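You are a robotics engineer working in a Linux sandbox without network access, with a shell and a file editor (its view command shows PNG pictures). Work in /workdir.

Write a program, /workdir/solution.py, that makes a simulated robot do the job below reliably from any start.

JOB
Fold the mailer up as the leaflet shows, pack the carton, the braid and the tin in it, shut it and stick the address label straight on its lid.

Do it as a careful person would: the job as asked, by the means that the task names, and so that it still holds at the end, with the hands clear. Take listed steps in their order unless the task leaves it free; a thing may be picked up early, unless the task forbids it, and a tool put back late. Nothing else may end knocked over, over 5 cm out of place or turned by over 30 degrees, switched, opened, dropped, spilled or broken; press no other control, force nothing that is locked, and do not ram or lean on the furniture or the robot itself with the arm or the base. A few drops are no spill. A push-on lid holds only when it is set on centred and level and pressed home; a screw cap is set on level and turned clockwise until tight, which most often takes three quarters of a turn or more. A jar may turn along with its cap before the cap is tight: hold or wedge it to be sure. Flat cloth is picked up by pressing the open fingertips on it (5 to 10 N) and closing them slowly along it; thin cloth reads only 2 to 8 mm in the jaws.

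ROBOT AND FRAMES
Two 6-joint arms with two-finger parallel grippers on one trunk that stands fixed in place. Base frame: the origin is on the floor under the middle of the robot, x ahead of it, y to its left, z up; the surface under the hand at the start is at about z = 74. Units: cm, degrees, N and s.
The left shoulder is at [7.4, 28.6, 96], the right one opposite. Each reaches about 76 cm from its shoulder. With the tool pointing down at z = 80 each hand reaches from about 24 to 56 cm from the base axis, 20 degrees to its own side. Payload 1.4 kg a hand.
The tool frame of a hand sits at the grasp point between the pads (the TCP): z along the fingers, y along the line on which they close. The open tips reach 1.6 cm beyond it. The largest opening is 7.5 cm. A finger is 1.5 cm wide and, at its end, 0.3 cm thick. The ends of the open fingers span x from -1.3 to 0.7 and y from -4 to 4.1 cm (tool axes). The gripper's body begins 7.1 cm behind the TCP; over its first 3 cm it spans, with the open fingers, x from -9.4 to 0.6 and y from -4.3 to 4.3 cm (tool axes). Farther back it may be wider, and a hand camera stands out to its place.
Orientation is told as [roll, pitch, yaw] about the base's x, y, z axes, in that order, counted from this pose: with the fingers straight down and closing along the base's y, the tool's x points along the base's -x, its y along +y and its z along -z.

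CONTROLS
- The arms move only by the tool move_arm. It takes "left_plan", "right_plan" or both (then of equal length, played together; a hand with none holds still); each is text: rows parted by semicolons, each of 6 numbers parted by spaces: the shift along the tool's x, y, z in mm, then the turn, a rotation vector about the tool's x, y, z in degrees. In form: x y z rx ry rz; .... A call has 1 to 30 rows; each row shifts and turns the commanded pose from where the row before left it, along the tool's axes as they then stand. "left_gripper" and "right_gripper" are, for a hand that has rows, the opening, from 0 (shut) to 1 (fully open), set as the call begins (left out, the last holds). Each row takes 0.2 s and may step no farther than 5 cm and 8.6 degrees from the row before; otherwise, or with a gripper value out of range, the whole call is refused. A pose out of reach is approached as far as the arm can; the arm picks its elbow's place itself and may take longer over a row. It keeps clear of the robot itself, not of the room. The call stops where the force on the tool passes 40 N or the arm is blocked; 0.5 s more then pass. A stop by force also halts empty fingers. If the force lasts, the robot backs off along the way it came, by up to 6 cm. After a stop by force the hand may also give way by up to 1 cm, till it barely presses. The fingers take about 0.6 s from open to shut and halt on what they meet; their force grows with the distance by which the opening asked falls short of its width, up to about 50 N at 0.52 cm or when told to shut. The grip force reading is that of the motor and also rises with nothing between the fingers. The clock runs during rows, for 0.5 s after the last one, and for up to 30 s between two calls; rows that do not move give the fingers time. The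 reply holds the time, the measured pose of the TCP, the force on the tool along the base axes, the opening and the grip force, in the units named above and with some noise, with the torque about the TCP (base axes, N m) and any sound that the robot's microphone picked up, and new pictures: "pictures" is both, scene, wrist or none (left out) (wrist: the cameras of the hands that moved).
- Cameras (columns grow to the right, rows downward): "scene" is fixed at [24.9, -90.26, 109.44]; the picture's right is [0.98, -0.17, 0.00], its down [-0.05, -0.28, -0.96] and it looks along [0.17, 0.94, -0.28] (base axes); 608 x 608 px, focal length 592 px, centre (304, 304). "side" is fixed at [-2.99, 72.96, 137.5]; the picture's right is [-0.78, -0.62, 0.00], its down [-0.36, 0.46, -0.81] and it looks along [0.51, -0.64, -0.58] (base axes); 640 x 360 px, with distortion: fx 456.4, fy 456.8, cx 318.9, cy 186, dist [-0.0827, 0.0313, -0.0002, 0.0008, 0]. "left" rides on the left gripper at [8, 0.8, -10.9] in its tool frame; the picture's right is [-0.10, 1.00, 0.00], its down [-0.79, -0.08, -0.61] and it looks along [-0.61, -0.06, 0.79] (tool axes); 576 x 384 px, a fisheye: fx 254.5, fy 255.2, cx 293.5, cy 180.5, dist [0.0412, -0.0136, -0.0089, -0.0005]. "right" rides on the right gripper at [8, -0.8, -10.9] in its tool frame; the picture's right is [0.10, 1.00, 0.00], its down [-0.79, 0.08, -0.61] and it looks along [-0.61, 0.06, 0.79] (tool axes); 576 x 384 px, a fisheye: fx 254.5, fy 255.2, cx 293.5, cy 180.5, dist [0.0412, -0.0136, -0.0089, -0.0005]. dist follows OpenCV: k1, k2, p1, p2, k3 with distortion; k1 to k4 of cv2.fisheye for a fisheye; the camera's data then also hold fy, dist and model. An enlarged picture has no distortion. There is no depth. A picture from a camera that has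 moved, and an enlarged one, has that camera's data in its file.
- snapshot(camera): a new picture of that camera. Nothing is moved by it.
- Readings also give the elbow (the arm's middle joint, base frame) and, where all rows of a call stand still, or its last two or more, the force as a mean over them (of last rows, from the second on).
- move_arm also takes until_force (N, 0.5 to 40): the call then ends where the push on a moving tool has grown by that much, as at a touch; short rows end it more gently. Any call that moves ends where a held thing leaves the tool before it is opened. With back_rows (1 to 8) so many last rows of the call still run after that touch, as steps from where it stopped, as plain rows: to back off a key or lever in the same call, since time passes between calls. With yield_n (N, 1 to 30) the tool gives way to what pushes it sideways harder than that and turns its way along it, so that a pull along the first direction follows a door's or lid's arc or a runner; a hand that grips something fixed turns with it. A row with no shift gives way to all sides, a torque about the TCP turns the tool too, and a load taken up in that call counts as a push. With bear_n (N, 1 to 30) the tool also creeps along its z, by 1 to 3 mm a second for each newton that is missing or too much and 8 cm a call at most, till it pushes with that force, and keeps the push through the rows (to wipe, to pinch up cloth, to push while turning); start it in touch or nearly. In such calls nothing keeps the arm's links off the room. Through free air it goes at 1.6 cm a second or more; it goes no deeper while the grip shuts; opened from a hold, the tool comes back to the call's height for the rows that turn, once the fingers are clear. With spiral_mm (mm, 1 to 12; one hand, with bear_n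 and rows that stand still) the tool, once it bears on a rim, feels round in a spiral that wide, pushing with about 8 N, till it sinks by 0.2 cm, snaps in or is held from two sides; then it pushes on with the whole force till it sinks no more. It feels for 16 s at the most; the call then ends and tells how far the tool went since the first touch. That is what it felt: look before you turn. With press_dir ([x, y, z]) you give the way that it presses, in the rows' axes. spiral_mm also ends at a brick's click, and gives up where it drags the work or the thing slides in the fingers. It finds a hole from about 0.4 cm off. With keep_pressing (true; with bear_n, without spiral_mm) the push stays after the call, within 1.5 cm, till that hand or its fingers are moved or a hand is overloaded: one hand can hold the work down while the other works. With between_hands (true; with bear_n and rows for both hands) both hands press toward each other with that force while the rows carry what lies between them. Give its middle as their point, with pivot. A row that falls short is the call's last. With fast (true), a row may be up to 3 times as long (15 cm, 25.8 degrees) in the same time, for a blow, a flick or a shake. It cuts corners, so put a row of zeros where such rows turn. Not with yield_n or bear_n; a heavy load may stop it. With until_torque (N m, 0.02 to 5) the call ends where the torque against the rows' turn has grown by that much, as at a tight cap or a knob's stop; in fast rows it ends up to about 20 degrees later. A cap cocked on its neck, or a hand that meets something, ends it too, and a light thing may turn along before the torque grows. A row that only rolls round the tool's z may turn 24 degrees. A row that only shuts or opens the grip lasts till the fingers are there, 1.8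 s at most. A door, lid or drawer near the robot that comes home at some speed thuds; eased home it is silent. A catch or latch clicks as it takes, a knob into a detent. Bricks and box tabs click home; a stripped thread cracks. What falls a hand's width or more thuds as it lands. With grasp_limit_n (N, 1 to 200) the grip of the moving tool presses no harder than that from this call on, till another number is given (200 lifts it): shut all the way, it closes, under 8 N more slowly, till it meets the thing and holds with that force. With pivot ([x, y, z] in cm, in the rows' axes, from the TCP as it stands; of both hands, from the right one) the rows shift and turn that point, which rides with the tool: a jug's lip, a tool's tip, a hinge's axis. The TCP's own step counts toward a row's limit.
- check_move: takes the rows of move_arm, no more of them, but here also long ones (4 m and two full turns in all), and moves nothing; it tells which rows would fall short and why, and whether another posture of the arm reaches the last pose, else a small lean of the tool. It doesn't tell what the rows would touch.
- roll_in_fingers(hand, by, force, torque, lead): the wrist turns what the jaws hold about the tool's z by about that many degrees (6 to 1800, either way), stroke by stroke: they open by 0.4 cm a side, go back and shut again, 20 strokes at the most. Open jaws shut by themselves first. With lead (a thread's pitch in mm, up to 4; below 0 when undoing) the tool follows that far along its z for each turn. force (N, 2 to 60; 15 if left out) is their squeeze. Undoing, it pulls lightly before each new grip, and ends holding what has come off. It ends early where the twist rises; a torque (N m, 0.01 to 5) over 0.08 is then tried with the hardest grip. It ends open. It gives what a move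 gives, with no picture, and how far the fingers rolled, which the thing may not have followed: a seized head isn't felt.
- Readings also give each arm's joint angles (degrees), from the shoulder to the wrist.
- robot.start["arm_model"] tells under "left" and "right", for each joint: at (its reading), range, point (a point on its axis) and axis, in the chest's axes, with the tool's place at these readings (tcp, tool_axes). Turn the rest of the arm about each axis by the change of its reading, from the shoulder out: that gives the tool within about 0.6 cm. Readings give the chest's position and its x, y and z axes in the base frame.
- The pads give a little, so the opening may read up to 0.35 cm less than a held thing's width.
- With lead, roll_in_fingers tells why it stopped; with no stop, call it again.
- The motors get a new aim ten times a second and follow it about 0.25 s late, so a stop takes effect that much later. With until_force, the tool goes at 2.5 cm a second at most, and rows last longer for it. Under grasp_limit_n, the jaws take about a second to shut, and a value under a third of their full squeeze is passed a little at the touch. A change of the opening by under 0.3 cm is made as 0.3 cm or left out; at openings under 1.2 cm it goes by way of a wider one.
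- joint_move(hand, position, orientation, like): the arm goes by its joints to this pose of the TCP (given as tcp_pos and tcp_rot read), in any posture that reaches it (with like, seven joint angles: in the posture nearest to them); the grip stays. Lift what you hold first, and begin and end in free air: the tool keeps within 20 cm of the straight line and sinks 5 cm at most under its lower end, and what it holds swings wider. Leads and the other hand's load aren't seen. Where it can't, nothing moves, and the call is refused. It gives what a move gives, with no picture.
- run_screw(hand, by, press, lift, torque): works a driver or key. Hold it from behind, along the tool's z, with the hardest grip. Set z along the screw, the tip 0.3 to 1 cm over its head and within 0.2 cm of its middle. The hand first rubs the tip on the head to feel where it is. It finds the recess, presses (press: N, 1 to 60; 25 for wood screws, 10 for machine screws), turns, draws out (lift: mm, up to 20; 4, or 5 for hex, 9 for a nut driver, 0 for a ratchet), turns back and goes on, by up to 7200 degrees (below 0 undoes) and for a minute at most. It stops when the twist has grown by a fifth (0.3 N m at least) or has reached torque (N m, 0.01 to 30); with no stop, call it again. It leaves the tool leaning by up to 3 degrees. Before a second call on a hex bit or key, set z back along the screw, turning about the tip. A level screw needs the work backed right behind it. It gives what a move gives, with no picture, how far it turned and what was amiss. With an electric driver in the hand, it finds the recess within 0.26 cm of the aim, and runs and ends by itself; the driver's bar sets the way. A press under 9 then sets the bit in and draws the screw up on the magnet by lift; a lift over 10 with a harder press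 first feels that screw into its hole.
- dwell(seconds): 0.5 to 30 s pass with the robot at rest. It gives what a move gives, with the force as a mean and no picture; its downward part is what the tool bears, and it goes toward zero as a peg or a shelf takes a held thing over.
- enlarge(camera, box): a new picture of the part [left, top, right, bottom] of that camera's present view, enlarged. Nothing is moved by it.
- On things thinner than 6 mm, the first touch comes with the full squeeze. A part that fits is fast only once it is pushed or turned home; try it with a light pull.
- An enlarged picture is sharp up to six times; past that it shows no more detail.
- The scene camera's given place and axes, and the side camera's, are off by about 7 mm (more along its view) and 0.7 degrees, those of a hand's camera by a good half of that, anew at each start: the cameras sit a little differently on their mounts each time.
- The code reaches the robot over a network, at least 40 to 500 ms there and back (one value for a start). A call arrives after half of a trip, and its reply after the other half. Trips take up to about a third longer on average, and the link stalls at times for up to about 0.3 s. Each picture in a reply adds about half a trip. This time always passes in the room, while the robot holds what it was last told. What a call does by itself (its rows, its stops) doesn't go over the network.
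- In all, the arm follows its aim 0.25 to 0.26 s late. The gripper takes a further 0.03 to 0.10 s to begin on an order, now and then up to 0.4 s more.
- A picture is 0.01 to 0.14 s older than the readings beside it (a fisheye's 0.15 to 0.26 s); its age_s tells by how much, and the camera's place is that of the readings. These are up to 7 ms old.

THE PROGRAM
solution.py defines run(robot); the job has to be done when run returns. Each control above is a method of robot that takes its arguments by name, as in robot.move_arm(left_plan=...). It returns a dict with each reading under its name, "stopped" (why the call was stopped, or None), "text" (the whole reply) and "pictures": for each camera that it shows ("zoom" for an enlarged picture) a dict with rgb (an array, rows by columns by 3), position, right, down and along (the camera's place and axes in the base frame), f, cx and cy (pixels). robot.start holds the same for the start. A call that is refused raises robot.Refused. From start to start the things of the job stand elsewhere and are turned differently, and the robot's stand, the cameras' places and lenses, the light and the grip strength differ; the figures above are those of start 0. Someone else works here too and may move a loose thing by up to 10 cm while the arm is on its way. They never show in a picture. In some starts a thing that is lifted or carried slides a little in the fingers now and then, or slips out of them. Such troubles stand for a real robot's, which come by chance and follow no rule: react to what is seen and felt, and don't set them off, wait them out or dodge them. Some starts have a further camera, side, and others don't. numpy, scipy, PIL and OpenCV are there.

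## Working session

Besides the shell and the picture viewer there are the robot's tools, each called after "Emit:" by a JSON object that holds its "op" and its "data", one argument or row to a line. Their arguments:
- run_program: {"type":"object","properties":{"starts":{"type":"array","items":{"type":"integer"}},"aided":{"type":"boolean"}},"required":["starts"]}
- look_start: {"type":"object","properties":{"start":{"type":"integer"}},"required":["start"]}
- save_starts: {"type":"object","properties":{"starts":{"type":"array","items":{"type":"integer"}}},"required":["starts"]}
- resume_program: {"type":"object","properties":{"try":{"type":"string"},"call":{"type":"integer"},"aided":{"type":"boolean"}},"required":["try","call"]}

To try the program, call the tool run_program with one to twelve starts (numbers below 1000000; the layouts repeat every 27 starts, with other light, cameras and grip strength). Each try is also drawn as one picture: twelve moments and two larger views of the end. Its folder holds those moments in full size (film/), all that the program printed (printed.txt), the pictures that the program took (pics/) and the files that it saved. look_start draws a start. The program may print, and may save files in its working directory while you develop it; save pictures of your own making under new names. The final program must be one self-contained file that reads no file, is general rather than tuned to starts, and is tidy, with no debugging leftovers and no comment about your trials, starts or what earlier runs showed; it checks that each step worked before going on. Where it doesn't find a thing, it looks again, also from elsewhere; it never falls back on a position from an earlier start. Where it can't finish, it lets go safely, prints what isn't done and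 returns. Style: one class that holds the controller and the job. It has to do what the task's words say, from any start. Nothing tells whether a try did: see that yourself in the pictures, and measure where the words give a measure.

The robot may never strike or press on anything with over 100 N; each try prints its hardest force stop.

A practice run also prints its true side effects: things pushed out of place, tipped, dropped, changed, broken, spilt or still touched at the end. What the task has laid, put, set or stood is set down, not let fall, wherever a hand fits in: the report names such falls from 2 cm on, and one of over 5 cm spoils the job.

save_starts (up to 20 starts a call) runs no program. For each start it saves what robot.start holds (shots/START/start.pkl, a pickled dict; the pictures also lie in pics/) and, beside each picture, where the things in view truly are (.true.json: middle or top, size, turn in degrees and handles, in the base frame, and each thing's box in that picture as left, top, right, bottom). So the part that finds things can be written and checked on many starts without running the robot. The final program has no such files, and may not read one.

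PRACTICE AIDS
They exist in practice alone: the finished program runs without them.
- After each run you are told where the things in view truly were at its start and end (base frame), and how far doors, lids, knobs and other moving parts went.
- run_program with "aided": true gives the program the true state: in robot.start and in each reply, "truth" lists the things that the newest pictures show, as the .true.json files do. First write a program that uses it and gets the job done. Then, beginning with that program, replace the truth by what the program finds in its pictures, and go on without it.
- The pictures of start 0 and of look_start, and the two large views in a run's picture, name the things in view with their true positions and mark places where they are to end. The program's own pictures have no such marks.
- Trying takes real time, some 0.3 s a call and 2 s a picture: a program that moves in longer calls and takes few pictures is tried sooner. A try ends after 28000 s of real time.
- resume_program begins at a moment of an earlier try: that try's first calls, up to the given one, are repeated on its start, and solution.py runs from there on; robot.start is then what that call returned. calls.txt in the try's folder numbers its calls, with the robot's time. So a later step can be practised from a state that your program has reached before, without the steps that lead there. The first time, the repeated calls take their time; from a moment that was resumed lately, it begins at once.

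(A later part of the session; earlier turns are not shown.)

```bash
cd /workdir && cat core1.py head7.py st1.py
```

```text
import json, pickle, time, numpy as np, cv2
from scipy.spatial.transform import Rotation as Rot
R0=np.diag([-1.,1,-1])
def rpy(r,p,y): return Rot.from_euler('xyz',[r,p,y],degrees=True).as_matrix()@R0
def rv2m(v): return cv2.Rodrigues(np.asarray(v,float))[0]
def m2rv(R): return Rot.from_matrix(R).as_rotvec()
def turn(ax,deg): return rv2m(np.array(ax,float)/np.linalg.norm(ax)*np.radians(deg))
def unit(v): v=np.array(v,float); return v/np.linalg.norm(v)
def tool(z,x):
    z=unit(z); x=np.array(x,float); x=unit(x-z*(x@z)); return np.c_[x,np.cross(z,x),z]
JO=[0,1,3,4,5,6]
class Arm:
    def __init__(s,m,chest):
        s.at=np.array(m['at'])[JO]; s.lim=np.array(m['range'])[JO]
        s.pt=np.array(m['point'])[JO]+chest; s.ax=np.array(m['axis'])[JO]; s.ax/=np.linalg.norm(s.ax,axis=1)[:,None]
        s.p=np.array(m['tcp'])+chest; s.R=Rot.from_matrix(np.array(m['tool_axes']).T).as_matrix()
        s.cal=np.zeros(16)
    def fk(s,q,full=False):
        R=np.eye(3); t=np.zeros(3); A=[];P=[]
        for i in range(6):
            A.append(R@s.ax[i]); P.append(R@s.pt[i]+t)
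            Q=rv2m(s.ax[i]*np.radians(q[i]-s.at[i])); t=t+R@(s.pt[i]-Q@s.pt[i]); R=R@Q
        return (R@s.p+t,R@s.R)+((np.array(A),np.array(P)) if full else ())
    def tau(s,q):
        p,R,A,Pt=s.fk(q,True)
        ms=[(1.2,(Pt[1]+Pt[2])/2,1),(1.0,(Pt[2]+Pt[3])/2,2),(0.4,Pt[4],3),(0.4,Pt[5],4),(0.7,p-R[:,2]*12,5)]
        return np.array([sum(A[i]@np.cross(c-Pt[i],[0,0,-9.8*m/100]) for m,c,k in ms if k>=i) for i in range(6)])
    def dq(s,q): return s.cal[:6]+np.r_[0,s.cal[12:16],0]*s.tau(q)
    def true(s,q): return s.fk(q+s.dq(q))
    def ik(s,p,R,q0=None,it=40,margin=0):
        q=np.array(s.at if q0 is None else q0,float)
        for k in range(it):
            pp,RR,A,P=s.fk(q,True)
            e=np.r_[p-pp,20*m2rv(R@RR.T)]
            if np.linalg.norm(e)<0.005: break
            J=np.r_[np.cross(A,pp-P).T,20*A.T]
            d=np.degrees(np.linalg.solve(J.T@J+0.5*np.eye(6),J.T@e)); d*=min(1,20/np.abs(d).max())
            q=np.clip(q+d,s.lim[:,0]+margin,s.lim[:,1]-margin)
        return q,np.linalg.norm(e)
HANDS=('left','right')
KP=np.array([200,250,200,18,14,12.])
class C:
    def __init__(s,robot,start=None):
        s.robot=robot; s.r=robot.start; start=start or robot.start; s.t0=time.time()
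        s.f=open('log.txt','w'); s.shots=[]; s.qc={}; s.stiff=[]; s.calls=0
        s.arm={h:Arm(start['arm_model'][h],np.array(start['chest position'])) for h in HANDS}
        s.cmd={h:s.read(h) for h in HANDS}; s.aim={h:s.at(h)+(np.zeros(6),) for h in HANDS}
        s.o=np.zeros(3); s.B=np.eye(3)
    def frame(s,x,y,yaw): s.o=np.array([x,y,74.]); s.B=turn([0,0,1],yaw)
    def W(s,p,R,w=np.zeros(6)): return s.o+s.B@np.array(p,float),s.B@R,np.r_[s.B@w[:3],s.B@w[3:]]
    def read(s,h): return np.array(s.r[h+'_tcp_pos']),rpy(*s.r[h+'_tcp_rot'])
    def q(s,h): return np.array(s.r[h+'_joint angles'])[JO]
    def at(s,h):
        a=s.arm[h]; q,_=a.ik(*s.read(h),s.q(h)); return a.true(q)
    def log(s,*a): print(*a,file=s.f,flush=True)
    def move(s,ways,grip=None,step=3.0,hold=0,**kw):
        """ways: hand -> list of true poses; equal counts"""
        n=max(len(w) for w in ways.values()); P={h:[] for h in ways}
        for i in range(n):
            seg={h:(s.aim[h] if i==0 else w[min(i-1,len(w)-1)],w[min(i,len(w)-1)]) for h,w in ways.items()}
            k=int(max(max(1,np.ceil(np.linalg.norm(b[2][:3]-a[2][:3])/3),np.ceil(np.linalg.norm(b[0]-a[0])/step-1e-6),np.ceil(np.degrees(np.linalg.norm(m2rv(a[1].T@b[1])))/min(7.5,step*4))) for a,b in seg.values()))
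            for h,(a,b) in seg.items():
                rv=m2rv(a[1].T@b[1]); P[h]+=[(a[0]+(b[0]-a[0])*j/k,a[1]@rv2m(rv*j/k),a[2]+(b[2]-a[2])*j/k) for j in range(1,k+1)]
        rows={}; cm={}
        for h in ways:
            P[h]+=[P[h][-1]]*hold
            a=s.arm[h]; q=s.q(h); pc,Rc=s.cmd[h]; rows[h]=[]; cm[h]=[]
            for p,R,w in P[h]:
                q,e=a.ik(p,R,q)
                if e>0.3: raise RuntimeError(f'unreachable {h} {p} {q} {e}')
                qc=q-a.dq(q-a.dq(q))
                if w.any():
                    _,_,A,Pt=a.fk(q,True); tq=(np.cross(A,p-Pt)@w[:3]+A@w[3:])/100; qc=qc+np.degrees(tq/KP)+np.r_[0,a.cal[12:16],0]*tq
                pr,Rr=a.fk(qc); s.qc[h]=qc
                rows[h].append(' '.join('%.3f'%x for x in [*(Rc.T@(pr-pc)*10),*np.degrees(m2rv(Rc.T@Rr))])); pc,Rc=pr,Rr; cm[h].append((pc,Rc))
        N=len(P[h])
        for i in range(0,N,30):
            args={h+'_plan':';'.join(rows[h][i:i+30]) for h in ways}
            if grip and i==0: args.update({h+'_gripper':g for h,g in grip.items()})
            s.r=s.robot.move_arm(**args,**kw); s.calls+=1
            for h in ways:
                j=min(N,i+30)-1; s.cmd[h]=cm[h][j]; s.aim[h]=P[h][j]
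            if s.r['stopped'] or 'short' in s.r['text']: break
        for h in ways:
            p,R=s.at(h); pa,Ra,_=s.aim[h]
            a=s.arm[h]; qm,_=a.ik(*s.read(h),s.q(h)); pp,_,A,Pt=a.fk(qm,True)
            s.stiff.append((s.qc[h]-qm,np.cross(A,pp-Pt)@s.r.get(h+'_mean force',s.r[h+'_force'])/100+A@s.r[h+'_torque']))
            s.log(s.calls,h[0],'t',s.r['t'],'aim',np.round(s.B.T@(pa-s.o),2),'err',np.round(s.B.T@(p-pa),2),'rot',np.round(np.degrees(s.B.T@m2rv(R@Ra.T)),1),'F',np.round(s.B.T@s.r[h+'_force'],0),'g',s.r[h+'_finger_gap'],(s.r['stopped'] or '')[:60],*[l[:4]+l[50:130] for l in s.extra() if not l.startswith('stops so')])
            if s.r['stopped'] or 'short' in s.r['text']: s.cmd[h]=s.read(h); s.aim[h]=s.at(h)+(np.zeros(6),)
        if (s.r['stopped'] or 'short' in s.r['text']) and not any(k.startswith('until') for k in kw): raise RuntimeError('stopped')
    def extra(s): return [l for l in s.r['text'].split('\n') if not l.startswith(('t:','left_','right_','chest','left joints allow','right joints allow','pictures'))]
    def go(s,h,*poses,grip=None,**kw): s.move({h:[s.W(*p) for p in poses]},None if grip is None else {h:grip},**kw)
    def shot(s,cam,box=None):
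        r=s.robot.enlarge(camera=cam,box=box) if box else s.robot.snapshot(camera=cam); s.calls+=1
        s.shots.append((cam,r['pictures']['zoom' if box else cam],{h:s.at(h) for h in HANDS},r.get('truth')))
        if r.get('truth'):
            T={t['name']:t for t in r['truth']}
            s.log('   T',' '.join(''.join(w[0] for w in k[7:].replace('wing','Wing').split())+'=%.1f'%t['now'] for k,t in sorted(T.items()) if abs(t.get('now',0))>.15),[T['mailer'][k] for k in ('centre','yaw','tilt')] if 'mailer' in T else '')
        return r
    def zoom(s,cam,p,half,start):
        c=start['pictures'][cam]; q=np.array([c['right'],c['down'],c['along']])@(np.array(p)-c['position'])
        x,y=q[:2]/q[2]*c['f']+[c['cx'],c['cy']]; w=half*c['f']/q[2]; H,Wd=c['rgb'].shape[:2]
        wx=w*Wd/H; x=np.clip(x,wx,Wd-wx); y=np.clip(y,w,H-w)
        return s.shot(cam,[int(x-wx),int(y-w),int(x+wx),int(y+w)])
    def end(s):
        pickle.dump(s.shots,open('shots.pkl','wb')); pickle.dump(s.stiff,open('stiff.pkl','wb')); s.log('real',time.time()-s.t0)
def setup(robot):
    start=pickle.load(open('/workdir/shots/7/start.pkl','rb'))
    c=C(robot,start); x=pickle.load(open('/workdir/cal7.pkl','rb'))
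    c.arm['left'].cal=x[:16]; c.arm['right'].cal=x[16:32]; c.aim={h:c.at(h)+(np.zeros(6),) for h in HANDS}
    c.frame(33.7,1.6,-82+x[32]); c.start=start
    return c
def P(pt,R,tp=(0,0,1.6),F=(0,0,0)):
    r=R@np.array(tp,float); return np.array(pt,float)-r,R,np.r_[F,np.cross(r,F)]
def low(R,gap=7.5):
    """outer tip corner of the lower finger"""
    return np.array([0,-np.sign(R[2,1])*(gap/2+.2),1.6])
import glob
SG={'left':-1,'right':1}
def rad(a): return np.radians(a)
def side(h,tilt,pitch=0):
    """closing along u, tip leading inward, pitched forward"""
    return turn([0,1,0],SG[h]*tilt)@turn([1,0,0],pitch)@tool([0,0,-1],[0,-1,0])
def both(c,f,grip=None,hands=HANDS,**kw): c.move({h:[c.W(*p) for p in f(h,SG[h])] for h in hands},None if grip is None else {h:grip for h in hands},**kw)
def look(c,cam='scene',sync=True):
    r=c.shot(cam); T={t['name']:t for t in r['truth']}
    if sync and 'mailer' in T: c.frame(*T['mailer']['centre'][:2],T['mailer']['yaw'])
    return T
def zoom(c,cam,pt=(0,0,5),half=20):
    r=c.zoom(cam,c.o+c.B@np.array(pt,float),half,c.start); return {t['name']:t for t in r['truth']}
def stages(robot,fs):
    c=setup(robot); k0=0
    if robot.start['t']>0.5:
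        best=min(((abs(d['t']-robot.start['t']),-i,d) for i,f in enumerate(sorted(glob.glob('/workdir/runs/*/ck*.pkl'))) for d in [pickle.load(open(f,'rb'))] if np.allclose(d['pos'],robot.start['left_tcp_pos']+robot.start['right_tcp_pos'],atol=.3)),key=lambda x:x[:2])[2]
        c.cmd,c.aim,c.o,c.B,c.calls,k0=[best[k] for k in ('cmd','aim','o','B','calls','k')]
    for k,f in enumerate(fs):
        if k<k0: continue
        c.log('==',f.__name__,'from call',c.calls)
        try: f(c)
        except RuntimeError as e: c.log('ERR',e); zoom(c,'scene'); break
        c.r=c.robot.dwell(seconds=.5); c.calls+=1
        pickle.dump(dict(t=c.r['t'],pos=c.r['left_tcp_pos']+c.r['right_tcp_pos'],cmd=c.cmd,aim=c.aim,o=c.o,B=c.B,calls=c.calls,k=k+1),open('ck%d.pkl'%k,'wb'))
    c.log('== end at call',c.calls); c.end()
def drag(c,goal=(38.5,3.5,-90)):
    for k in range(3):
        yaw=np.degrees(np.arctan2(c.B[1,0],c.B[0,0])); dy=goal[2]-yaw; d=np.r_[goal[:2],74]-c.o
        if np.linalg.norm(d)<.6 and abs(dy)<2: break
        c.frame(0,0,-90); B=c.B; c.frame(*(np.r_[goal[:2],74]-d)[:2],yaw); o=c.o
        def way(h,z,t,f=0,n=0):
            at=lambda t:o+d*t+turn([0,0,1],dy*(t-.5))@[0,-SG[h]*10,0]
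            e=at(1)-at(0); p,R,w=P(at(t)+[0,0,.3+z+Z[h]],B@side(h,12),F=e/max(.5,np.linalg.norm(e))*f+[0,0,-n]); return p,R,w
        c.move({h:[way(h,5,0),way(h,1,0)] for h in HANDS},{h:0 for h in HANDS})
        c.move({h:[way(h,-.2,0),way(h,-.1,0,0,8),way(h,-.1,0,7,8)] for h in HANDS},step=.4)
        c.move({h:[way(h,-.1,1,7,8)] for h in HANDS},step=1,hold=1)
        c.move({h:[way(h,-.1,1,0,8),way(h,.3,1),way(h,1,1),way(h,8,1)] for h in HANDS}); look(c)
    both(c,lambda h,g:[P([g*14,-2,10],side(h,10))])
OT={'left':'right','right':'left'}
Z={'left':.2,'right':0}
def hold(c,h,u,v,tilt=20,pitch=0,F=15,z=.3):
    R=side(h,tilt,pitch); tp=(.7*(pitch>3),0,1.6); z+=Z[h]
    c.go(h,P([u,v,z+8],R,tp),P([u,v,z+1],R,tp),grip=0); c.go(h,P([u,v,z-.2],R,tp),P([u,v,z-.1],R,tp,[0,0,-F]),step=.4)
    c.held=lambda: c.go(h,P([u,v,z],R,tp),P([u,v,z+8],R,tp))
def crease(c,h,v,hinge,edge,gap=4.5,pitch=0,top=180):
    g=SG[h]
    def pose(a,r,f=0,tilt=12,dn=0,z0=0):
        R=side(h,tilt,pitch); a=rad(a); tp=low(R,gap)*[1,gap/(gap+.4),1]+[.7*(pitch>3),0,0]
        return P([g*(hinge+r*np.cos(a)),v,z0+r*np.sin(a)],R,tp,[-g*f*np.cos(a),0,-f*np.sin(a)-dn])
    z=Z[h]-.35
    c.go(h,pose(0,edge+.5,z0=8),pose(0,edge+.5,z0=1.2),grip=gap/7.5)
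    for k in range(3):
        c.go(h,*[pose(0,edge+.5,z0=z)]*2,*[pose(0,edge+.1,9,z0=z)]*2,*[pose(a,edge,9) for a in (0,2,4,8,13,18,24,30,36,42)],step=.3)
        e=-g*(c.B.T@(c.at(h)[0]-c.aim[h][0]))[0]; c.log('== bite',round(e,2))
        if e<.9: break
        c.go(h,pose(42,edge),pose(38,edge+1.2),pose(0,edge+.5,z0=1.5))
    if not top: return pose
    c.go(h,pose(42,edge),pose(38,edge+1.2),pose(15,edge+1.2,tilt=20),pose(4,edge+.7,tilt=28),pose(8,edge-.4,tilt=28),*[pose(a,edge-.8,tilt=28) for a in (20,35,50)],*[pose(a,edge-1.1,tilt=28+(a-65)/12,z0=.15) for a in range(65,166,20)],pose(top,edge-1.1,tilt=37,z0=.6,dn=2),step=1,hold=2)
    c.go(h,*[pose(a,edge-.5,tilt=30,z0=.3) for a in (150,120,90,65)],pose(65,edge+5,tilt=20),step=2)
def ears(c,v,pitch):
    for h in ('right','left'):
        hold(c,OT[h],-SG[h]*2.5,v,25,pitch); crease(c,h,v,9,4.65,pitch=pitch); c.held(); look(c,h)
def fears(c): ears(c,-7.5,0)
def bears(c): ears(c,8,10)
def wall(c,h,s,p1):
    g=SG[h]; hold(c,OT[h],-g*2,-1,25,F=18)
    def pose(a,pitch,F=(0,0,0)):
        q=turn([1,0,0],s*a)@[0,s*4.5,3.9]; return P([g*9,s*5.15+q[1],.15+q[2]],side(h,0,pitch),(0,0,.9),F)
    p=pose(0,0)
    c.go(h,(p[0]+[0,0,6],)+p[1:],grip=.4); c.go(h,p); c.go(h,p,grip=0,hold=4,grasp_limit_n=6)
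    c.go(h,*[pose(a,a*p1/90) for a in range(15,91,15)],pose(95,p1),step=1); look(c,h,0); zoom(c,'scene')
    p=c.aim[h]; c.move({h:[p]},{h:.4},hold=4)
    c.move({h:[(p[0]+[0,0,9],p[1],np.zeros(6))]}); c.held(); zoom(c,'scene'); look(c,h)
    c.go(h,P([g*16,-2,14],side(h,15)))
def fwall(c): wall(c,'right',-1,0)
def bwall(c): wall(c,'left',1,35)
def flip(c,h,edge,out,R0,reach,top=42,sq=10,gap=7.5):
    """edge: point on the edge; out: outward unit vector; R0: tool down, closing along out"""
    edge=np.array(edge,float); out=np.array(out,float); ax=np.cross(out,[0,0,1]); sy=np.sign(R0[:,1]@out)
    inner=edge+out*(.4-gap)+[0,0,.3+Z[h]]
    def pose(a,dz=0,F=0,g=gap,sh=0):
        R=turn(ax,a-4)@R0; return P(inner+[0,0,dz]+out*sh,R,(0,-sy*g/2,1.6),[0,0,-F])
    c.go(h,pose(0,7),pose(0,1.2),grip=gap/7.5)
    c.go(h,pose(0,-.1),pose(0,-.1,12),step=.3)
    c.go(h,pose(0,-.1,12,gap-.4),grip=0,hold=6,grasp_limit_n=sq); look(c,h,0)
    c.go(h,*[pose(a,-.1,15,gap-.4) for a in np.linspace(3,top+4,12)],step=3); look(c,h,0)
    c.go(h,pose(top+4,-.1,15,gap-.4),pose(top+4,.3,0,gap-.4),grip=1,grasp_limit_n=200)
    c.go(h,pose(top+4,8)); look(c,h)
RF=tool([0,0,-1],[1,0,0])
def fflip(c):
    c.go('left',P([-18,-2,14],side('left',15)))
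    flip(c,'right',[3,-12.4,0],[0,-1,0],RF,7.25)
def fsweep(c):
    def pose(a,r,tilt,t=0):
        R=turn([1,0,0],tilt)@RF; a=rad(a); return P([6.5,-5.15-r*np.cos(a),.15+r*np.sin(a)],R,(0,np.sign(R[1,1])*-2.25,1.6),[0,t*np.sin(a),t*np.cos(a)])
    c.go('right',pose(45,12,10),grip=.6); hold(c,'left',-4,0,25,F=18)
    c.go('right',pose(20,8.5,15),pose(5,7.8,18),pose(8,6.6,18),*[pose(a,6.2,18,2) for a in (20,35,50)],step=1); look(c,'right',0)
    c.go('right',pose(70,6.2,18,2),pose(92,6.2,18,2),step=1,hold=3); look(c,'right',0)
    c.go('right',pose(60,6.4,18),pose(35,6.8,18),pose(35,9,15),pose(60,14,10)); c.held(); look(c,'right')
    c.go('right',P([16,-2,14],side('right',10)))
def sflip(c): flip(c,'right',[24.3,-2.5,0],[1,0,0],side('right',0),7)
def sroll(c):
    h='right'; g=1; v=-2
    def pose(u,z,tilt,gap=0):
        R=side(h,tilt); return P([g*u,v,z],R,(0,g*np.sign(R[0,1])*-(gap/2+.2),1.6))
    pol=lambda a,r,*k,o=(9.33,.15): pose(o[0]+r*np.cos(rad(a)),o[1]+r*np.sin(rad(a)),*k)
    c.go(h,pol(25,19,30),grip=0); hold(c,'left',-5,0,25,F=18)
    c.go(h,pol(8,16.5,40),pol(2.5,15.8,40),pol(3,14,40),*[pol(a,13.3,40) for a in (10,20,30)],pol(45,13,35),pol(60,12.7,25),step=1.5); look(c,h,0)
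    c.go(h,pol(60,12.7,25,6.5),grip=6.5/7.5,step=1.2)
    c.go(h,pol(75,12.5,15,6.5),pol(95,12.4,10,6.5),step=1.5); look(c,h,0)
    for A in ((120,140,160),(180,200)):
        c.go(h,*[pol(a,5,0,6.5,o=(9.33,7.46)) for a in A],step=1); look(c,h,0); zoom(c,'scene',(6,0,5),12)
    c.go(h,pose(4.6,4,0,6.5),step=1); look(c,h,0)
def spinch(c):
    h='right'; R=side(h,0)
    c.go(h,P([8.6,-2,3.5],R),grip=3/7.5,hold=3); look(c,h,0); zoom(c,'scene',(6,0,5),12)
    c.go(h,P([9,-2,3.0],R),grip=0,hold=6,grasp_limit_n=20); look(c,h,0)
    c.go(h,P([9,-2,3.0],R),grip=.4,hold=3); c.go(h,P([9,-2,11],R)); look(c,h,0); zoom(c,'scene',(6,0,5),12); zoom(c,'side',(6,0,5),12)
```

```bash
cd /workdir && cat st2.py; cat lg.sh zs.sh show.py
```

```text
class Flap:
    """hinge point o, outward unit vector out, R0 tool down closing along out"""
    def __init__(s,h,o,out,edge,R0,gap=4.5,xoff=0):
        s.h=h; s.o=np.array(o,float); s.out=np.array(out,float); s.edge=edge; s.R0=R0; s.gap=gap; s.xoff=xoff
        s.ax=np.cross([0,0,1],s.out); s.sy=np.sign(R0[:,1]@s.out)
    def pose(s,a,r,f=0,tilt=12,dn=0,z0=0,t=0,gap=None):
        R=turn(s.ax,tilt)@s.R0; a=rad(a); e=s.out*np.cos(a)+np.array([0,0,np.sin(a)]); n=-s.out*np.sin(a)+np.array([0,0,np.cos(a)])
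        return P(s.o+e*r+[0,0,z0],R,(s.xoff,s.sy*(s.gap if gap is None else gap)/2,1.6),-f*e+t*n-[0,0,dn])
def bite(c,fl,f=14,top=30,t=3,tilt=8,pre=14,n=3):
    h=fl.h; edge=fl.edge; z=Z[h]
    pose=lambda *a,**k: fl.pose(*a,**{'tilt':tilt,**k})
    c.go(h,pose(0,edge+.45,z0=9),pose(0,edge+.45,z0=1.2),grip=fl.gap/7.5)
    c.go(h,pose(0,edge+.45,z0=z),pose(0,edge+.45,z0=z,dn=pre),step=.3)
    c.go(h,pose(0,edge,f,z0=z,dn=pre*.7),step=.3,hold=1)
    c.go(h,pose(0,edge,f,z0=z,dn=0),step=.3)
    c.go(h,*[pose(a,edge,f,t=t) for a in np.linspace(0,top,n+1)[1:]],step=3); look(c,h,0)
    c.go(h,pose(top,edge,3,t=t),pose(top-4,edge+1.2),pose(0,edge+.8,z0=1.5)); look(c,h,0)
def sync(c):
    T=look(c,'scene',0); a,b=[np.array(T[k]['pivot']) for k in ('mailer front wall','mailer back wall')] if 'mailer front wall' in T and 'mailer back wall' in T else (None,None)
    if 'mailer' in T: c.frame(*T['mailer']['centre'][:2],T['mailer']['yaw'])
RFL=tool([0,0,-1],[-1,0,0])
def press(c,h,u,v,R,F=20,tp=(0,0,1.6),z=.3):
    z+=Z[h]; c.go(h,P([u,v,z+9],R,tp),P([u,v,z+1],R,tp),grip=0); c.go(h,P([u,v,z-.2],R,tp),P([u,v,z-.1],R,tp,[0,0,-F]),step=.4)
    c.held=lambda dz=9: c.go(h,P([u,v,z],R,tp),P([u,v,z+dz],R,tp))
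def fbite(c):
    c.go('right',P([14,-12,12],RF)); look(c,'right')
    press(c,'left',2.3,1.5,RFL,22); look(c,'right'); fl=Flap('right',[2.3,-5.15,0],[0,-1,0],7.25,RF); bite(c,fl); pose=fl.pose; e=7.25
    c.held(); c.go('left',P([-6,0,12],side('left',25))); hold(c,'left',-6,-1,30,F=20); fl.o[0]=6.5; look(c,'right')
    c.go('right',pose(1,e+.7,tilt=20),pose(1,e-.4,tilt=20),*[pose(a,e-.9,tilt=20,t=2) for a in (12,20,35,50)],step=1); look(c,'right',0)
    c.go('right',pose(70,6.2,tilt=20,t=3),pose(92,6.2,tilt=20,t=3),step=1,hold=3); look(c,'right',0)
    c.go('right',pose(60,6.4,tilt=20),pose(35,6.8,tilt=20),pose(35,9,tilt=15),pose(60,14)); look(c,'right')
    c.go('right',P([16,-2,14],side('right',10)))
    c.held()
def sbite(c):
    look(c,'right'); hold(c,'left',6,-1,30,F=20); look(c,'right'); fl=Flap('right',[17.3,-2,0],[1,0,0],7,side('right',0)); bite(c,fl,f=12,top=55,t=1.5,n=5)
    c.go('right',fl.pose(45,12)); c.held()
def screase(c):
    h='right'; hold(c,'left',11,0,35,F=15); fl=Flap(h,[17.3,-2,0],[1,0,0],7,side(h,0)); pose=fl.pose
    c.go(h,pose(15,8.2,tilt=20),pose(4,7.7,tilt=28),pose(6,6.5,tilt=28),*[pose(a,6,tilt=28) for a in (20,35,50,70,90)],step=1,hold=1); look(c,h,0)
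    c.go(h,*[pose(a,6,tilt=28) for a in (105,120)],step=1,hold=1); look(c,h,0)
    c.go(h,*[pose(a,6.3,tilt=28) for a in (90,60,40)],pose(40,10,tilt=20),step=2); look(c,h,0); c.held(); zoom(c,'scene',(10,0,5),15)
def root(c,h,s,H=9,S=5.5,top=93,pitch=0,hp=0):
    g=SG[h]; hold(c,OT[h],-g*1,s*2.5,30,hp,F=22)
    def pose(a,du=0,f=0,t=0,d=.5):
        R=side(h,25,pitch); Q=turn([1,0,0],s*a); q=Q@[0,s*S,d]
        return P([g*(9.15+du),s*5.15+q[1],.15+q[2]],R,low(R,4.5)*[1,4.5/4.9,1]*0+[0,0,1.6],Q@[-g*f,0,t])
    p=pose(0,1.5); c.go(h,(p[0]+[0,0,8],)+p[1:],p,grip=0)
    c.go(h,pose(0,.1),pose(0,0,H),step=.5)
    for A in ((10,20,30),(45,60),(75,top)):
        c.go(h,*[pose(a,0,H,4) for a in A],step=1); look(c,h,0)
    c.go(h,pose(top,0),pose(top,2.5)); look(c,h); p=c.aim[h]; c.move({h:[(p[0]+[0,0,8],p[1],p[2])]}); c.held()
def froot(c): root(c,'right',-1)
def broot(c): root(c,'right',1,pitch=35,hp=35)
def wall2(c,h,s,p0,p1,top,lim=12,S=4.5,d=3.2):
    g=SG[h]
    def pose(a,F=0):
        Q=turn([1,0,0],s*a); q=Q@[0,s*S,d]; return P([g*9,s*5.15+q[1],.15+q[2]],side(h,0,p0+(p1-p0)*a/top),(0,0,.6),Q@[0,0,F])
    p=pose(0)
    c.go(h,(p[0]+[0,0,6],)+p[1:],grip=.4); c.go(h,p); c.go(h,p,grip=0,hold=5,grasp_limit_n=lim)
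    c.go(h,*[pose(a,3) for a in np.linspace(0,top,6)[1:]],step=1); look(c,h,0)
    c.go(h,pose(top),grip=.4,hold=4,grasp_limit_n=200); p=c.aim[h]
    c.move({h:[(p[0]+[0,0,9],p[1],np.zeros(6))]}); look(c,h)
def fw2(c):
    hold(c,'left',-5,-2,30,F=18); wall2(c,'right',-1,0,-15,40)
    fl=Flap('right',[6,-5.15,0],[0,-1,0],7.25,RF); pose=fl.pose; e=7.25
    c.go('right',pose(45,15)); c.go('right',pose(15,e+1.5,tilt=20),pose(3,e+.7,tilt=20),pose(3,e-.4,tilt=20),*[pose(a,e-.9,tilt=20,t=2) for a in (12,20,35,50)],step=1); look(c,'right',0)
    c.go('right',pose(70,6.2,tilt=20,t=3),pose(92,6.2,tilt=20,t=3),step=1,hold=3); look(c,'right',0)
    c.go('right',pose(60,6.4,tilt=20),pose(35,6.8,tilt=20),pose(35,9,tilt=15),pose(60,14)); look(c,'right')
    c.go('right',P([16,-2,14],side('right',10)))
    c.held()
def sroll2(c):
    h='right'; v=-1.5; hold(c,'left',0,0,35,F=18)
    def pose(u,z,tilt,gap=0,F=(0,0,0)): return P([u,v,z],side(h,tilt),(0,0,1.6),F)
    pol=lambda a,r,tilt,F=(0,0,0): pose(9.33+r*np.cos(rad(a)),.15+r*np.sin(rad(a)),tilt,F=F)
    c.go(h,pose(25,10,40),pose(23,1.5,50),grip=0); c.go(h,pose(18.5,.6,50),step=1); look(c,h,0)
    c.go(h,*[pol(a,9,45) for a in (10,20,30,45)],step=1); look(c,h,0); zoom(c,'scene',(10,0,5),14)
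    c.go(h,*[pol(a,8.6,35) for a in (60,75,90)],step=1); look(c,h,0); zoom(c,'scene',(10,0,5),14)
    c.go(h,*[pol(a,9,35) for a in (70,50,30)],pol(30,15,30),pol(60,18,10),step=2); look(c,h,0); zoom(c,'scene',(10,0,5),14)
def pin(c,h,u,v,tilt=30,pitch=0,F=20,z=.3):
    hold(c,h,u,v,tilt,pitch,F,z); R=side(h,tilt,pitch); tp=(.7*(pitch>3),0,1.6)
    c.pin=lambda w:P([u,v,z+Z[h]-.1],R,tp,[-.8*w[0],-.8*w[1],-F])
def work(c,h,*poses,grip=None,**kw):
    c.move({h:[c.W(*p) for p in poses],OT[h]:[c.W(*c.pin(p[2])) for p in poses]},None if grip is None else {h:grip},**kw)
def bite2(c,fl,f=13,top=30,t=4,tilt=8,pre=14,n=3):
    h=fl.h; edge=fl.edge; z=Z[h]
    pose=lambda *a,**k: fl.pose(*a,**{'tilt':tilt,**k})
    c.go(h,pose(0,edge+.4,z0=9),pose(0,edge+.4,z0=1.2),grip=fl.gap/7.5)
    c.go(h,pose(0,edge+.4,z0=z),pose(0,edge+.4,z0=z,dn=pre),step=.3)
    work(c,h,pose(0,edge,f,z0=z,dn=pre*.7),step=.3,hold=1)
    work(c,h,pose(0,edge,f,z0=z,dn=0),*[pose(a,edge,f,t=t) for a in np.linspace(0,top,n+1)[1:]],step=3); look(c,h,0)
    work(c,h,pose(top,edge,3,t=t),pose(top-4,edge+1.2),pose(0,edge+.8,z0=1.5)); look(c,h)
def fw3(c):
    c.go('right',P([14,-12,14],RF)); look(c,'right'); pin(c,'left',-2,-2.5,32,F=20); look(c,'right')
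    fl=Flap('right',[4,-5.15,0],[0,-1,0],7.25,RF); pose=fl.pose; e=7.25; bite2(c,fl)
    work(c,'right',pose(2,e+.7,tilt=20),pose(2,e-.4,tilt=20),*[pose(a,e-.9,tilt=20,t=4) for a in (12,20,35,50)],step=1); look(c,'right',0)
    work(c,'right',pose(70,6.2,tilt=20,t=4),pose(90,6.2,tilt=20,t=4),step=1,hold=3); look(c,'right',0)
    work(c,'right',pose(60,6.4,tilt=20),pose(35,6.8,tilt=20),pose(35,9,tilt=15),pose(60,14)); look(c,'right')
    c.go('right',P([16,-2,14],side('right',10)))
    c.held()
def sroll3(c):
    h='right'; v=-1.5; look(c,h); pin(c,'left',0,0,35,F=18)
    def pose(u,z,tilt,gap=0,F=(0,0,0)): return P([u,v,z],side(h,tilt),(0,0,1.6),F)
    pol=lambda a,r,tilt,F=(0,0,0): pose(9.33+r*np.cos(rad(a)),.15+r*np.sin(rad(a)),tilt,F=F)
    c.go(h,pose(25.5,10,40),pose(25.5,1.5,40),grip=0); c.go(h,pose(25,.6,45),pose(22.5,.6,45),step=1); look(c,h,0)
    c.go(h,*[pol(a,13,45) for a in (10,20,30,45)],step=1.5); look(c,h,0)
    c.go(h,*[pol(a,12.8,35) for a in (60,75,90)],step=1.5); look(c,h,0); zoom(c,'scene',(10,0,5),14)
    c.go(h,*[pol(a,13,35) for a in (70,50,35)],pol(35,18,30),pol(60,20,10),step=2); look(c,h,0); zoom(c,'scene',(10,0,5),14); c.held()
def sroll4(c):
    h='right'; v=-1.5; look(c,h); pin(c,'left',-2,1,30,F=18); G=6.5
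    def pose(u,z,tilt,gap=G):
        R=side(h,tilt); return P([u,v,z],R,(0,-np.sign(R[0,1])*(gap/2+.1),1.6))
    pol=lambda a,r,*k,o=(9.33,.15): pose(o[0]+r*np.cos(rad(a)),o[1]+r*np.sin(rad(a)),*k)
    c.go(h,pol(50,20,30),pol(30,17,35),grip=G/7.5)
    c.go(h,pol(30,13,35),pol(45,13,35),pol(60,13,30),pol(75,12.8,25),pol(90,12.8,20),pol(100,12.6,15),step=1.5); look(c,h,0)
    for A in ((120,140,160),(180,200)):
        c.go(h,*[pol(a,4.8,(180-a)/6*(a<180),o=(9.2,7.6)) for a in A],step=1); look(c,h,0); zoom(c,'scene',(6,0,5),12)
    c.go(h,pose(4.8,4,0),step=1); look(c,h,0)
    R=side(h,0)
    c.go(h,P([8.6,v,5],R),grip=3/7.5,hold=3); look(c,h,0); zoom(c,'scene',(6,0,5),12)
    c.go(h,P([9,v,4.5],R),grip=0,hold=8,grasp_limit_n=20); look(c,h,0); zoom(c,'scene',(6,0,5),12)
    c.go(h,P([9,v,4.5],R),grip=.4,hold=3,grasp_limit_n=200); c.go(h,P([9,v,12],R)); look(c,h,0); zoom(c,'scene',(6,0,5),12); zoom(c,'side',(6,0,5),12); c.held()
def screase2(c,top=100):
    h='right'; look(c,h); hold(c,'left',11,0,35,F=15); fl=Flap(h,[17.3,-2,0],[1,0,0],7,side(h,0)); pose=fl.pose
    c.go(h,pose(25,12,tilt=20),pose(15,8.4,tilt=20),pose(4,7.9,tilt=28),grip=.6); c.go(h,pose(6,6.5,tilt=28),*[pose(a,6,tilt=28) for a in (20,35,50,70,85,top)],step=1,hold=1); look(c,h,0)
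    c.go(h,*[pose(a,6.3,tilt=28) for a in (80,60,30)],pose(30,10,tilt=20),step=2); look(c,h,0); c.held()
def sroll5(c):
    h='right'; v=-1.5; look(c,h); pin(c,'left',-2,1,30,F=18); G=6.5
    def pose(al,be,tilt,r=5.6,gap=G):
        R=side(h,tilt); al=rad(al); be=rad(be)+al
        return P([9.33+7.9*np.cos(al)+r*np.cos(be),v,.15+7.9*np.sin(al)+r*np.sin(be)],R,(0,-np.sign(R[0,1])*(gap/2+.1),1.6))
    c.go(h,pose(10,20,35,12),pose(0,20,35,8),grip=G/7.5)
    c.go(h,pose(0,25,35,6),pose(0,45,35),pose(5,70,35),pose(20,70,35),pose(40,70,30),step=1.5); look(c,h,0)
    c.go(h,pose(60,70,20),pose(75,70,10),pose(88,72,5,5.3),step=1.5); look(c,h,0); zoom(c,'scene',(6,0,5),12)
    for A in ((90,105),(120,135)):
        c.go(h,*[pose(88,a,0,5.3) for a in A],step=1); look(c,h,0); zoom(c,'scene',(6,0,5),12)
    R=side(h,0)
    c.go(h,P([8.6,v,5],R),grip=3/7.5,hold=3); look(c,h,0); zoom(c,'scene',(6,0,5),12)
    c.go(h,P([9,v,4.5],R),grip=0,hold=8,grasp_limit_n=20); look(c,h,0); zoom(c,'scene',(6,0,5),12)
    c.go(h,P([9,v,4.5],R),grip=.4,hold=3,grasp_limit_n=200); c.go(h,P([9,v,14],R)); look(c,h,0); zoom(c,'scene',(6,0,5),12); c.held()
def screase3(c):
    h='right'; look(c,h); R=side('left',40)
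    c.go('left',P([4,0,12],R),P([9,0,5],R),grip=0); c.go('left',P([12,0,2.2],R),P([12.5,0,.4],R),P([12.5,0,.4],R,F=[0,0,-12]),step=.6); look(c,h,0)
    fl=Flap(h,[17.3,-2,0],[1,0,0],7,side(h,0),gap=0); pose=fl.pose
    c.go(h,pose(45,13,tilt=20),pose(15,8.4,tilt=20),pose(4,7.9,tilt=40),grip=0); c.go(h,pose(6,6,tilt=40),*[pose(a,5.5,tilt=40) for a in (20,35,50,70,85,100)],step=1,hold=1); look(c,h,0)
    c.go('left',P([12.5,0,1],R),P([4,0,2],R),P([2,0,.4],R),P([2,0,.4],R,F=[0,0,-15]),step=1); look(c,h,0)
    c.go(h,*[pose(a,5.3,tilt=35) for a in (115,130,145,160)],pose(178,5.3,tilt=30,z0=.6,dn=3),step=1,hold=1); look(c,h,0); zoom(c,'scene',(10,0,5),12)
    c.go(h,*[pose(a,6,tilt=30,z0=.5) for a in (150,120,90,70,50)],pose(50,12,tilt=20),step=2); look(c,h,0); zoom(c,'scene',(10,0,5),12)
    c.go('left',P([2,0,1],R),P([-1,0,10],R))
def screase4(c):
    h='right'; look(c,h); R=side('left',42)
    c.go('left',P([4,0,12],R),P([9,0,4],R),grip=0); c.go('left',P([11,0,1.5],R),P([11.3,0,.4],R),P([11.3,0,.4],R,F=[0,0,-15]),step=.6)
    fl=Flap(h,[17.3,-2,0],[1,0,0],7,side(h,0),gap=0); pose=fl.pose
    c.go(h,pose(45,13,tilt=20),pose(20,8.6,tilt=35),grip=0); c.go(h,*[pose(a,5.5,tilt=40) for a in (20,35,50,70,85,100,115,130)],step=1,hold=1); look(c,h,0)
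    c.go(h,*[pose(a,6,tilt=35) for a in (100,70,40)],pose(35,10,tilt=25),step=2)
    c.go('left',P([11.3,0,1],R),P([6,0,4],R),P([2,0,9],R),step=2); look(c,h); pin(c,'left',4,0,35,F=18)
    work(c,h,pose(60,9,tilt=30),*[pose(a,6,tilt=30) for a in (60,80,100,115)],*[pose(a,5.3,tilt=25,z0=.3) for a in (130,145,160)],pose(178,5.3,tilt=25,z0=.7,dn=3),step=1,hold=1); look(c,h,0)
    c.go(h,*[pose(a,6,tilt=25,z0=.5) for a in (150,120,90,70,50)],pose(50,12,tilt=20),step=2); look(c,h,0); zoom(c,'scene',(10,0,5),12); c.held()
def sroll6(c):
    h='right'; v=-1.5; look(c,h); pin(c,'left',-2,1,30,F=18); G=7.5
    def pose(al,tilt,r=6.3,gap=G,o=.15):
        R=side(h,tilt); al=rad(al)
        return P([9.33+r*np.cos(al)+o*np.sin(al),v,.15+r*np.sin(al)-o*np.cos(al)],R,(0,np.sign(R[0,1])*gap/2,1.6))
    c.go(h,P([18,v,14],side(h,15)),P([17.5,v,4],side(h,25)),grip=1)
    c.go(h,pose(5,30,8.5),pose(5,30,6.8),pose(20,30,6.8),pose(40,30,6.8),pose(55,30,6.8),step=1.5); look(c,h,0); zoom(c,'scene',(8,0,5),12)
    c.go(h,pose(70,25,7),pose(82,15,7),step=1.5); look(c,h,0); zoom(c,'scene',(8,0,5),12)
    c.go(h,pose(86,8,6),pose(88,3,4),step=1); look(c,h,0); zoom(c,'scene',(6,0,5),12)
    R=side(h,0)
    c.go(h,P([8.2,v,5],R),grip=3/7.5,hold=3,step=.7); look(c,h,0); zoom(c,'scene',(6,0,5),12)
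    c.go(h,P([9,v,4.5],R),grip=0,hold=8,grasp_limit_n=20); look(c,h,0); zoom(c,'scene',(6,0,5),12)
    c.go(h,P([9,v,4.5],R),grip=.4,hold=3,grasp_limit_n=200); c.go(h,P([9,v,14],R)); look(c,h,0); zoom(c,'scene',(6,0,5),12); c.held()
def sroll7(c):
    h='right'; v=-1.5; look(c,h); pin(c,'left',-2,1,30,F=18); G=5.3
    def pose(al,tilt,r=6.3,gap=G,o=.15):
        R=side(h,tilt); al=rad(al)
        return P([9.33+r*np.cos(al)+o*np.sin(al),v,.15+r*np.sin(al)-o*np.cos(al)],R,(0,np.sign(R[0,1])*gap/2,1.6))
    c.go(h,P([21,v,14],side(h,30)),P([21,v,4],side(h,45)),grip=0)
    c.go(h,pose(3,45,9.5,0),*[pose(a,t,6.5,0) for a,t in ((3,45),(20,50),(40,50),(60,45),(80,35),(95,30))],step=1.5); look(c,h,0)
    c.go(h,pose(70,40,6.5,0),pose(40,45,6.5,0),pose(38,45,11,0),step=2); look(c,h,0)
    c.go(h,pose(45,42,11,o=.8),grip=G/7.5); zoom(c,'scene',(8,0,5),12)
    c.go(h,pose(45,42,6.3,o=.8),step=1); look(c,h,0)
    c.go(h,*[pose(a,88-a,6.3) for a in (55,70,88)],step=1); look(c,h,0); zoom(c,'scene',(8,0,5),12)
    c.go(h,pose(88,0,3.5),step=1); look(c,h,0); zoom(c,'scene',(6,0,5),12)
    R=side(h,0)
    c.go(h,P([8.2,v,4.5],R),grip=2.6/7.5,hold=3,step=.7); look(c,h,0); zoom(c,'scene',(6,0,5),12)
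    c.go(h,P([9,v,4.5],R),grip=0,hold=8,grasp_limit_n=20); look(c,h,0); zoom(c,'scene',(6,0,5),12)
    c.go(h,P([9,v,4.5],R),grip=.4,hold=3,grasp_limit_n=200); c.go(h,P([9,v,14],R)); look(c,h,0); zoom(c,'scene',(6,0,5),12); c.held()
def screase5(c):
    h='right'; look(c,h); R=side('left',42)
    c.go('left',P([4,0,12],R),P([9,0,5],R),grip=0); c.go('left',P([11.3,0,2],R),P([11.5,0,.4],R),P([11.5,0,.4],R,F=[0,0,-18]),step=.6)
    fl=Flap(h,[16.7,-2,.15],[1,0,0],7,side(h,0),gap=0); pose=fl.pose
    c.go(h,pose(45,13,tilt=20),pose(15,9,tilt=45),pose(3,8.5,tilt=50),grip=0)
    c.go(h,pose(4,6.5,tilt=50),pose(15,5,tilt=55),pose(25,3,tilt=55),step=1); look(c,h,0)
    for A in (((40,3),(55,3.2)),((70,3.5),(85,3.8)),((100,4.1),(115,4.4)),((130,4.6),)):
        c.go(h,*[pose(a,r,tilt=55-max(0,a-55)/4) for a,r in A],step=1,hold=1); look(c,h,0)
    c.go(h,*[pose(a,5.5,tilt=40) for a in (100,70,40)],pose(35,10,tilt=25),step=2); look(c,h,0)
    c.go('left',P([11.5,0,1],R),P([6,0,4],R),P([2,0,9],R),step=2); look(c,h); zoom(c,'scene',(12,0,5),12)
def sroll8(c):
    h='right'; v=-1.5; look(c,h); pin(c,'left',-2,1,30,F=18); G=5.3
    def pose(al,tilt,r=6.3,gap=G,o=.15):
        R=side(h,tilt); al=rad(al)
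        return P([9.33+r*np.cos(al)+o*np.sin(al),v,.15+r*np.sin(al)-o*np.cos(al)],R,(0,np.sign(R[0,1])*gap/2,1.6))
    c.go(h,P([23,v,14],side(h,30)),P([22,v,4],side(h,45)),grip=0)
    c.go(h,pose(3,45,9.5,0),*[pose(a,t,6.5,0) for a,t in ((3,45),(20,50),(40,50),(60,45),(80,35),(95,30))],step=1.5); look(c,h,0)
    c.go(h,pose(70,40,6.5,0),pose(40,45,6.5,0),pose(36,45,12,0),step=2); look(c,h,0)
    c.go(h,pose(40,55,13.5,o=.8),grip=G/7.5); zoom(c,'scene',(8,0,5),12)
    c.go(h,pose(43,55,10,o=.8),pose(45,48,6.3,o=.8),step=1); look(c,h,0)
    c.go(h,*[pose(a,88-a,6.3) for a in (55,70,88)],step=1); look(c,h,0); zoom(c,'scene',(8,0,5),12)
    c.go(h,pose(88,0,3.5),step=1); look(c,h,0); zoom(c,'scene',(6,0,5),12)
    R=side(h,0)
    c.go(h,P([8.2,v,4.5],R),grip=2.6/7.5,hold=3,step=.7); look(c,h,0); zoom(c,'scene',(6,0,5),12)
    c.go(h,P([9,v,4.5],R),grip=0,hold=8,grasp_limit_n=20); look(c,h,0); zoom(c,'scene',(6,0,5),12)
    c.go(h,P([9,v,4.5],R),grip=.4,hold=3,grasp_limit_n=200); c.go(h,P([9,v,14],R)); look(c,h,0); zoom(c,'scene',(6,0,5),12); c.held()
#!/bin/bash
# ./lg.sh [pattern]: log of the last run (T lines, stage marks, and matching lines)
cat $(ls -d /workdir/runs/* | tail -1)/log.txt | sed -e 's/  */ /g; s/\[ /[/g; s/ \]/]/g; s/\. / /g; s/\.\]/]/g' -e 's/ t [0-9.]* / /' -e 's/aim \[[^]]*\] //; s/ rot \[[^]]*\]//' | awk -v p="${1:-NONE}" '/^ T/{if(prev!="")print prev; print; prev=""; next} /^==|ERR|real|stop|short/||$0~p{print; prev=""; next} {prev=$0}' | cut -c1-190
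#!/bin/bash
# montage of the last n zoom pictures
python3 show.py ${2:-3} ${3:-.6} $(ls $(ls -d runs/* | tail -1)/pics/*.png | grep -v /000_ | grep -n zoom | cut -d: -f1 | awk '{print $1-1}' | tail -${1:-6})
#!/usr/bin/env python3
"""show.py [run] cols size idx...  : montage of the last run's pictures"""
import sys,glob,os
from dv import *
a=sys.argv[1:]
run=sorted(glob.glob('runs/*'))[-1]
if a and a[0].startswith('r'): run=glob.glob('runs/%03d_*'%int(a.pop(0)[1:]))[0]
f=[x for x in sorted(glob.glob(run+'/pics/*.png')) if not os.path.basename(x).startswith('000')]
cols=int(a[0]); size=float(a[1]); 
if len(a)>2:
    g=[]
    for s in a[2:]:
        g+= f[slice(*[int(t) if t else None for t in s.split(':')])] if ':' in s else [f[int(s)]]
    f=g
ims=[]
for x in f:
    im=np.array(Image.open(x).convert('RGB')); im=(255*(im/255.)**0.8).astype(np.uint8); k=size*576/max(im.shape[:2]) 
    im=cv2.resize(im,None,fx=k,fy=k,interpolation=cv2.INTER_AREA); cv2.putText(im,os.path.basename(x)[:-4],(3,14),0,.45,(0,255,255)); ims.append(im)
montage(ims,cols,'v/m.png')
```

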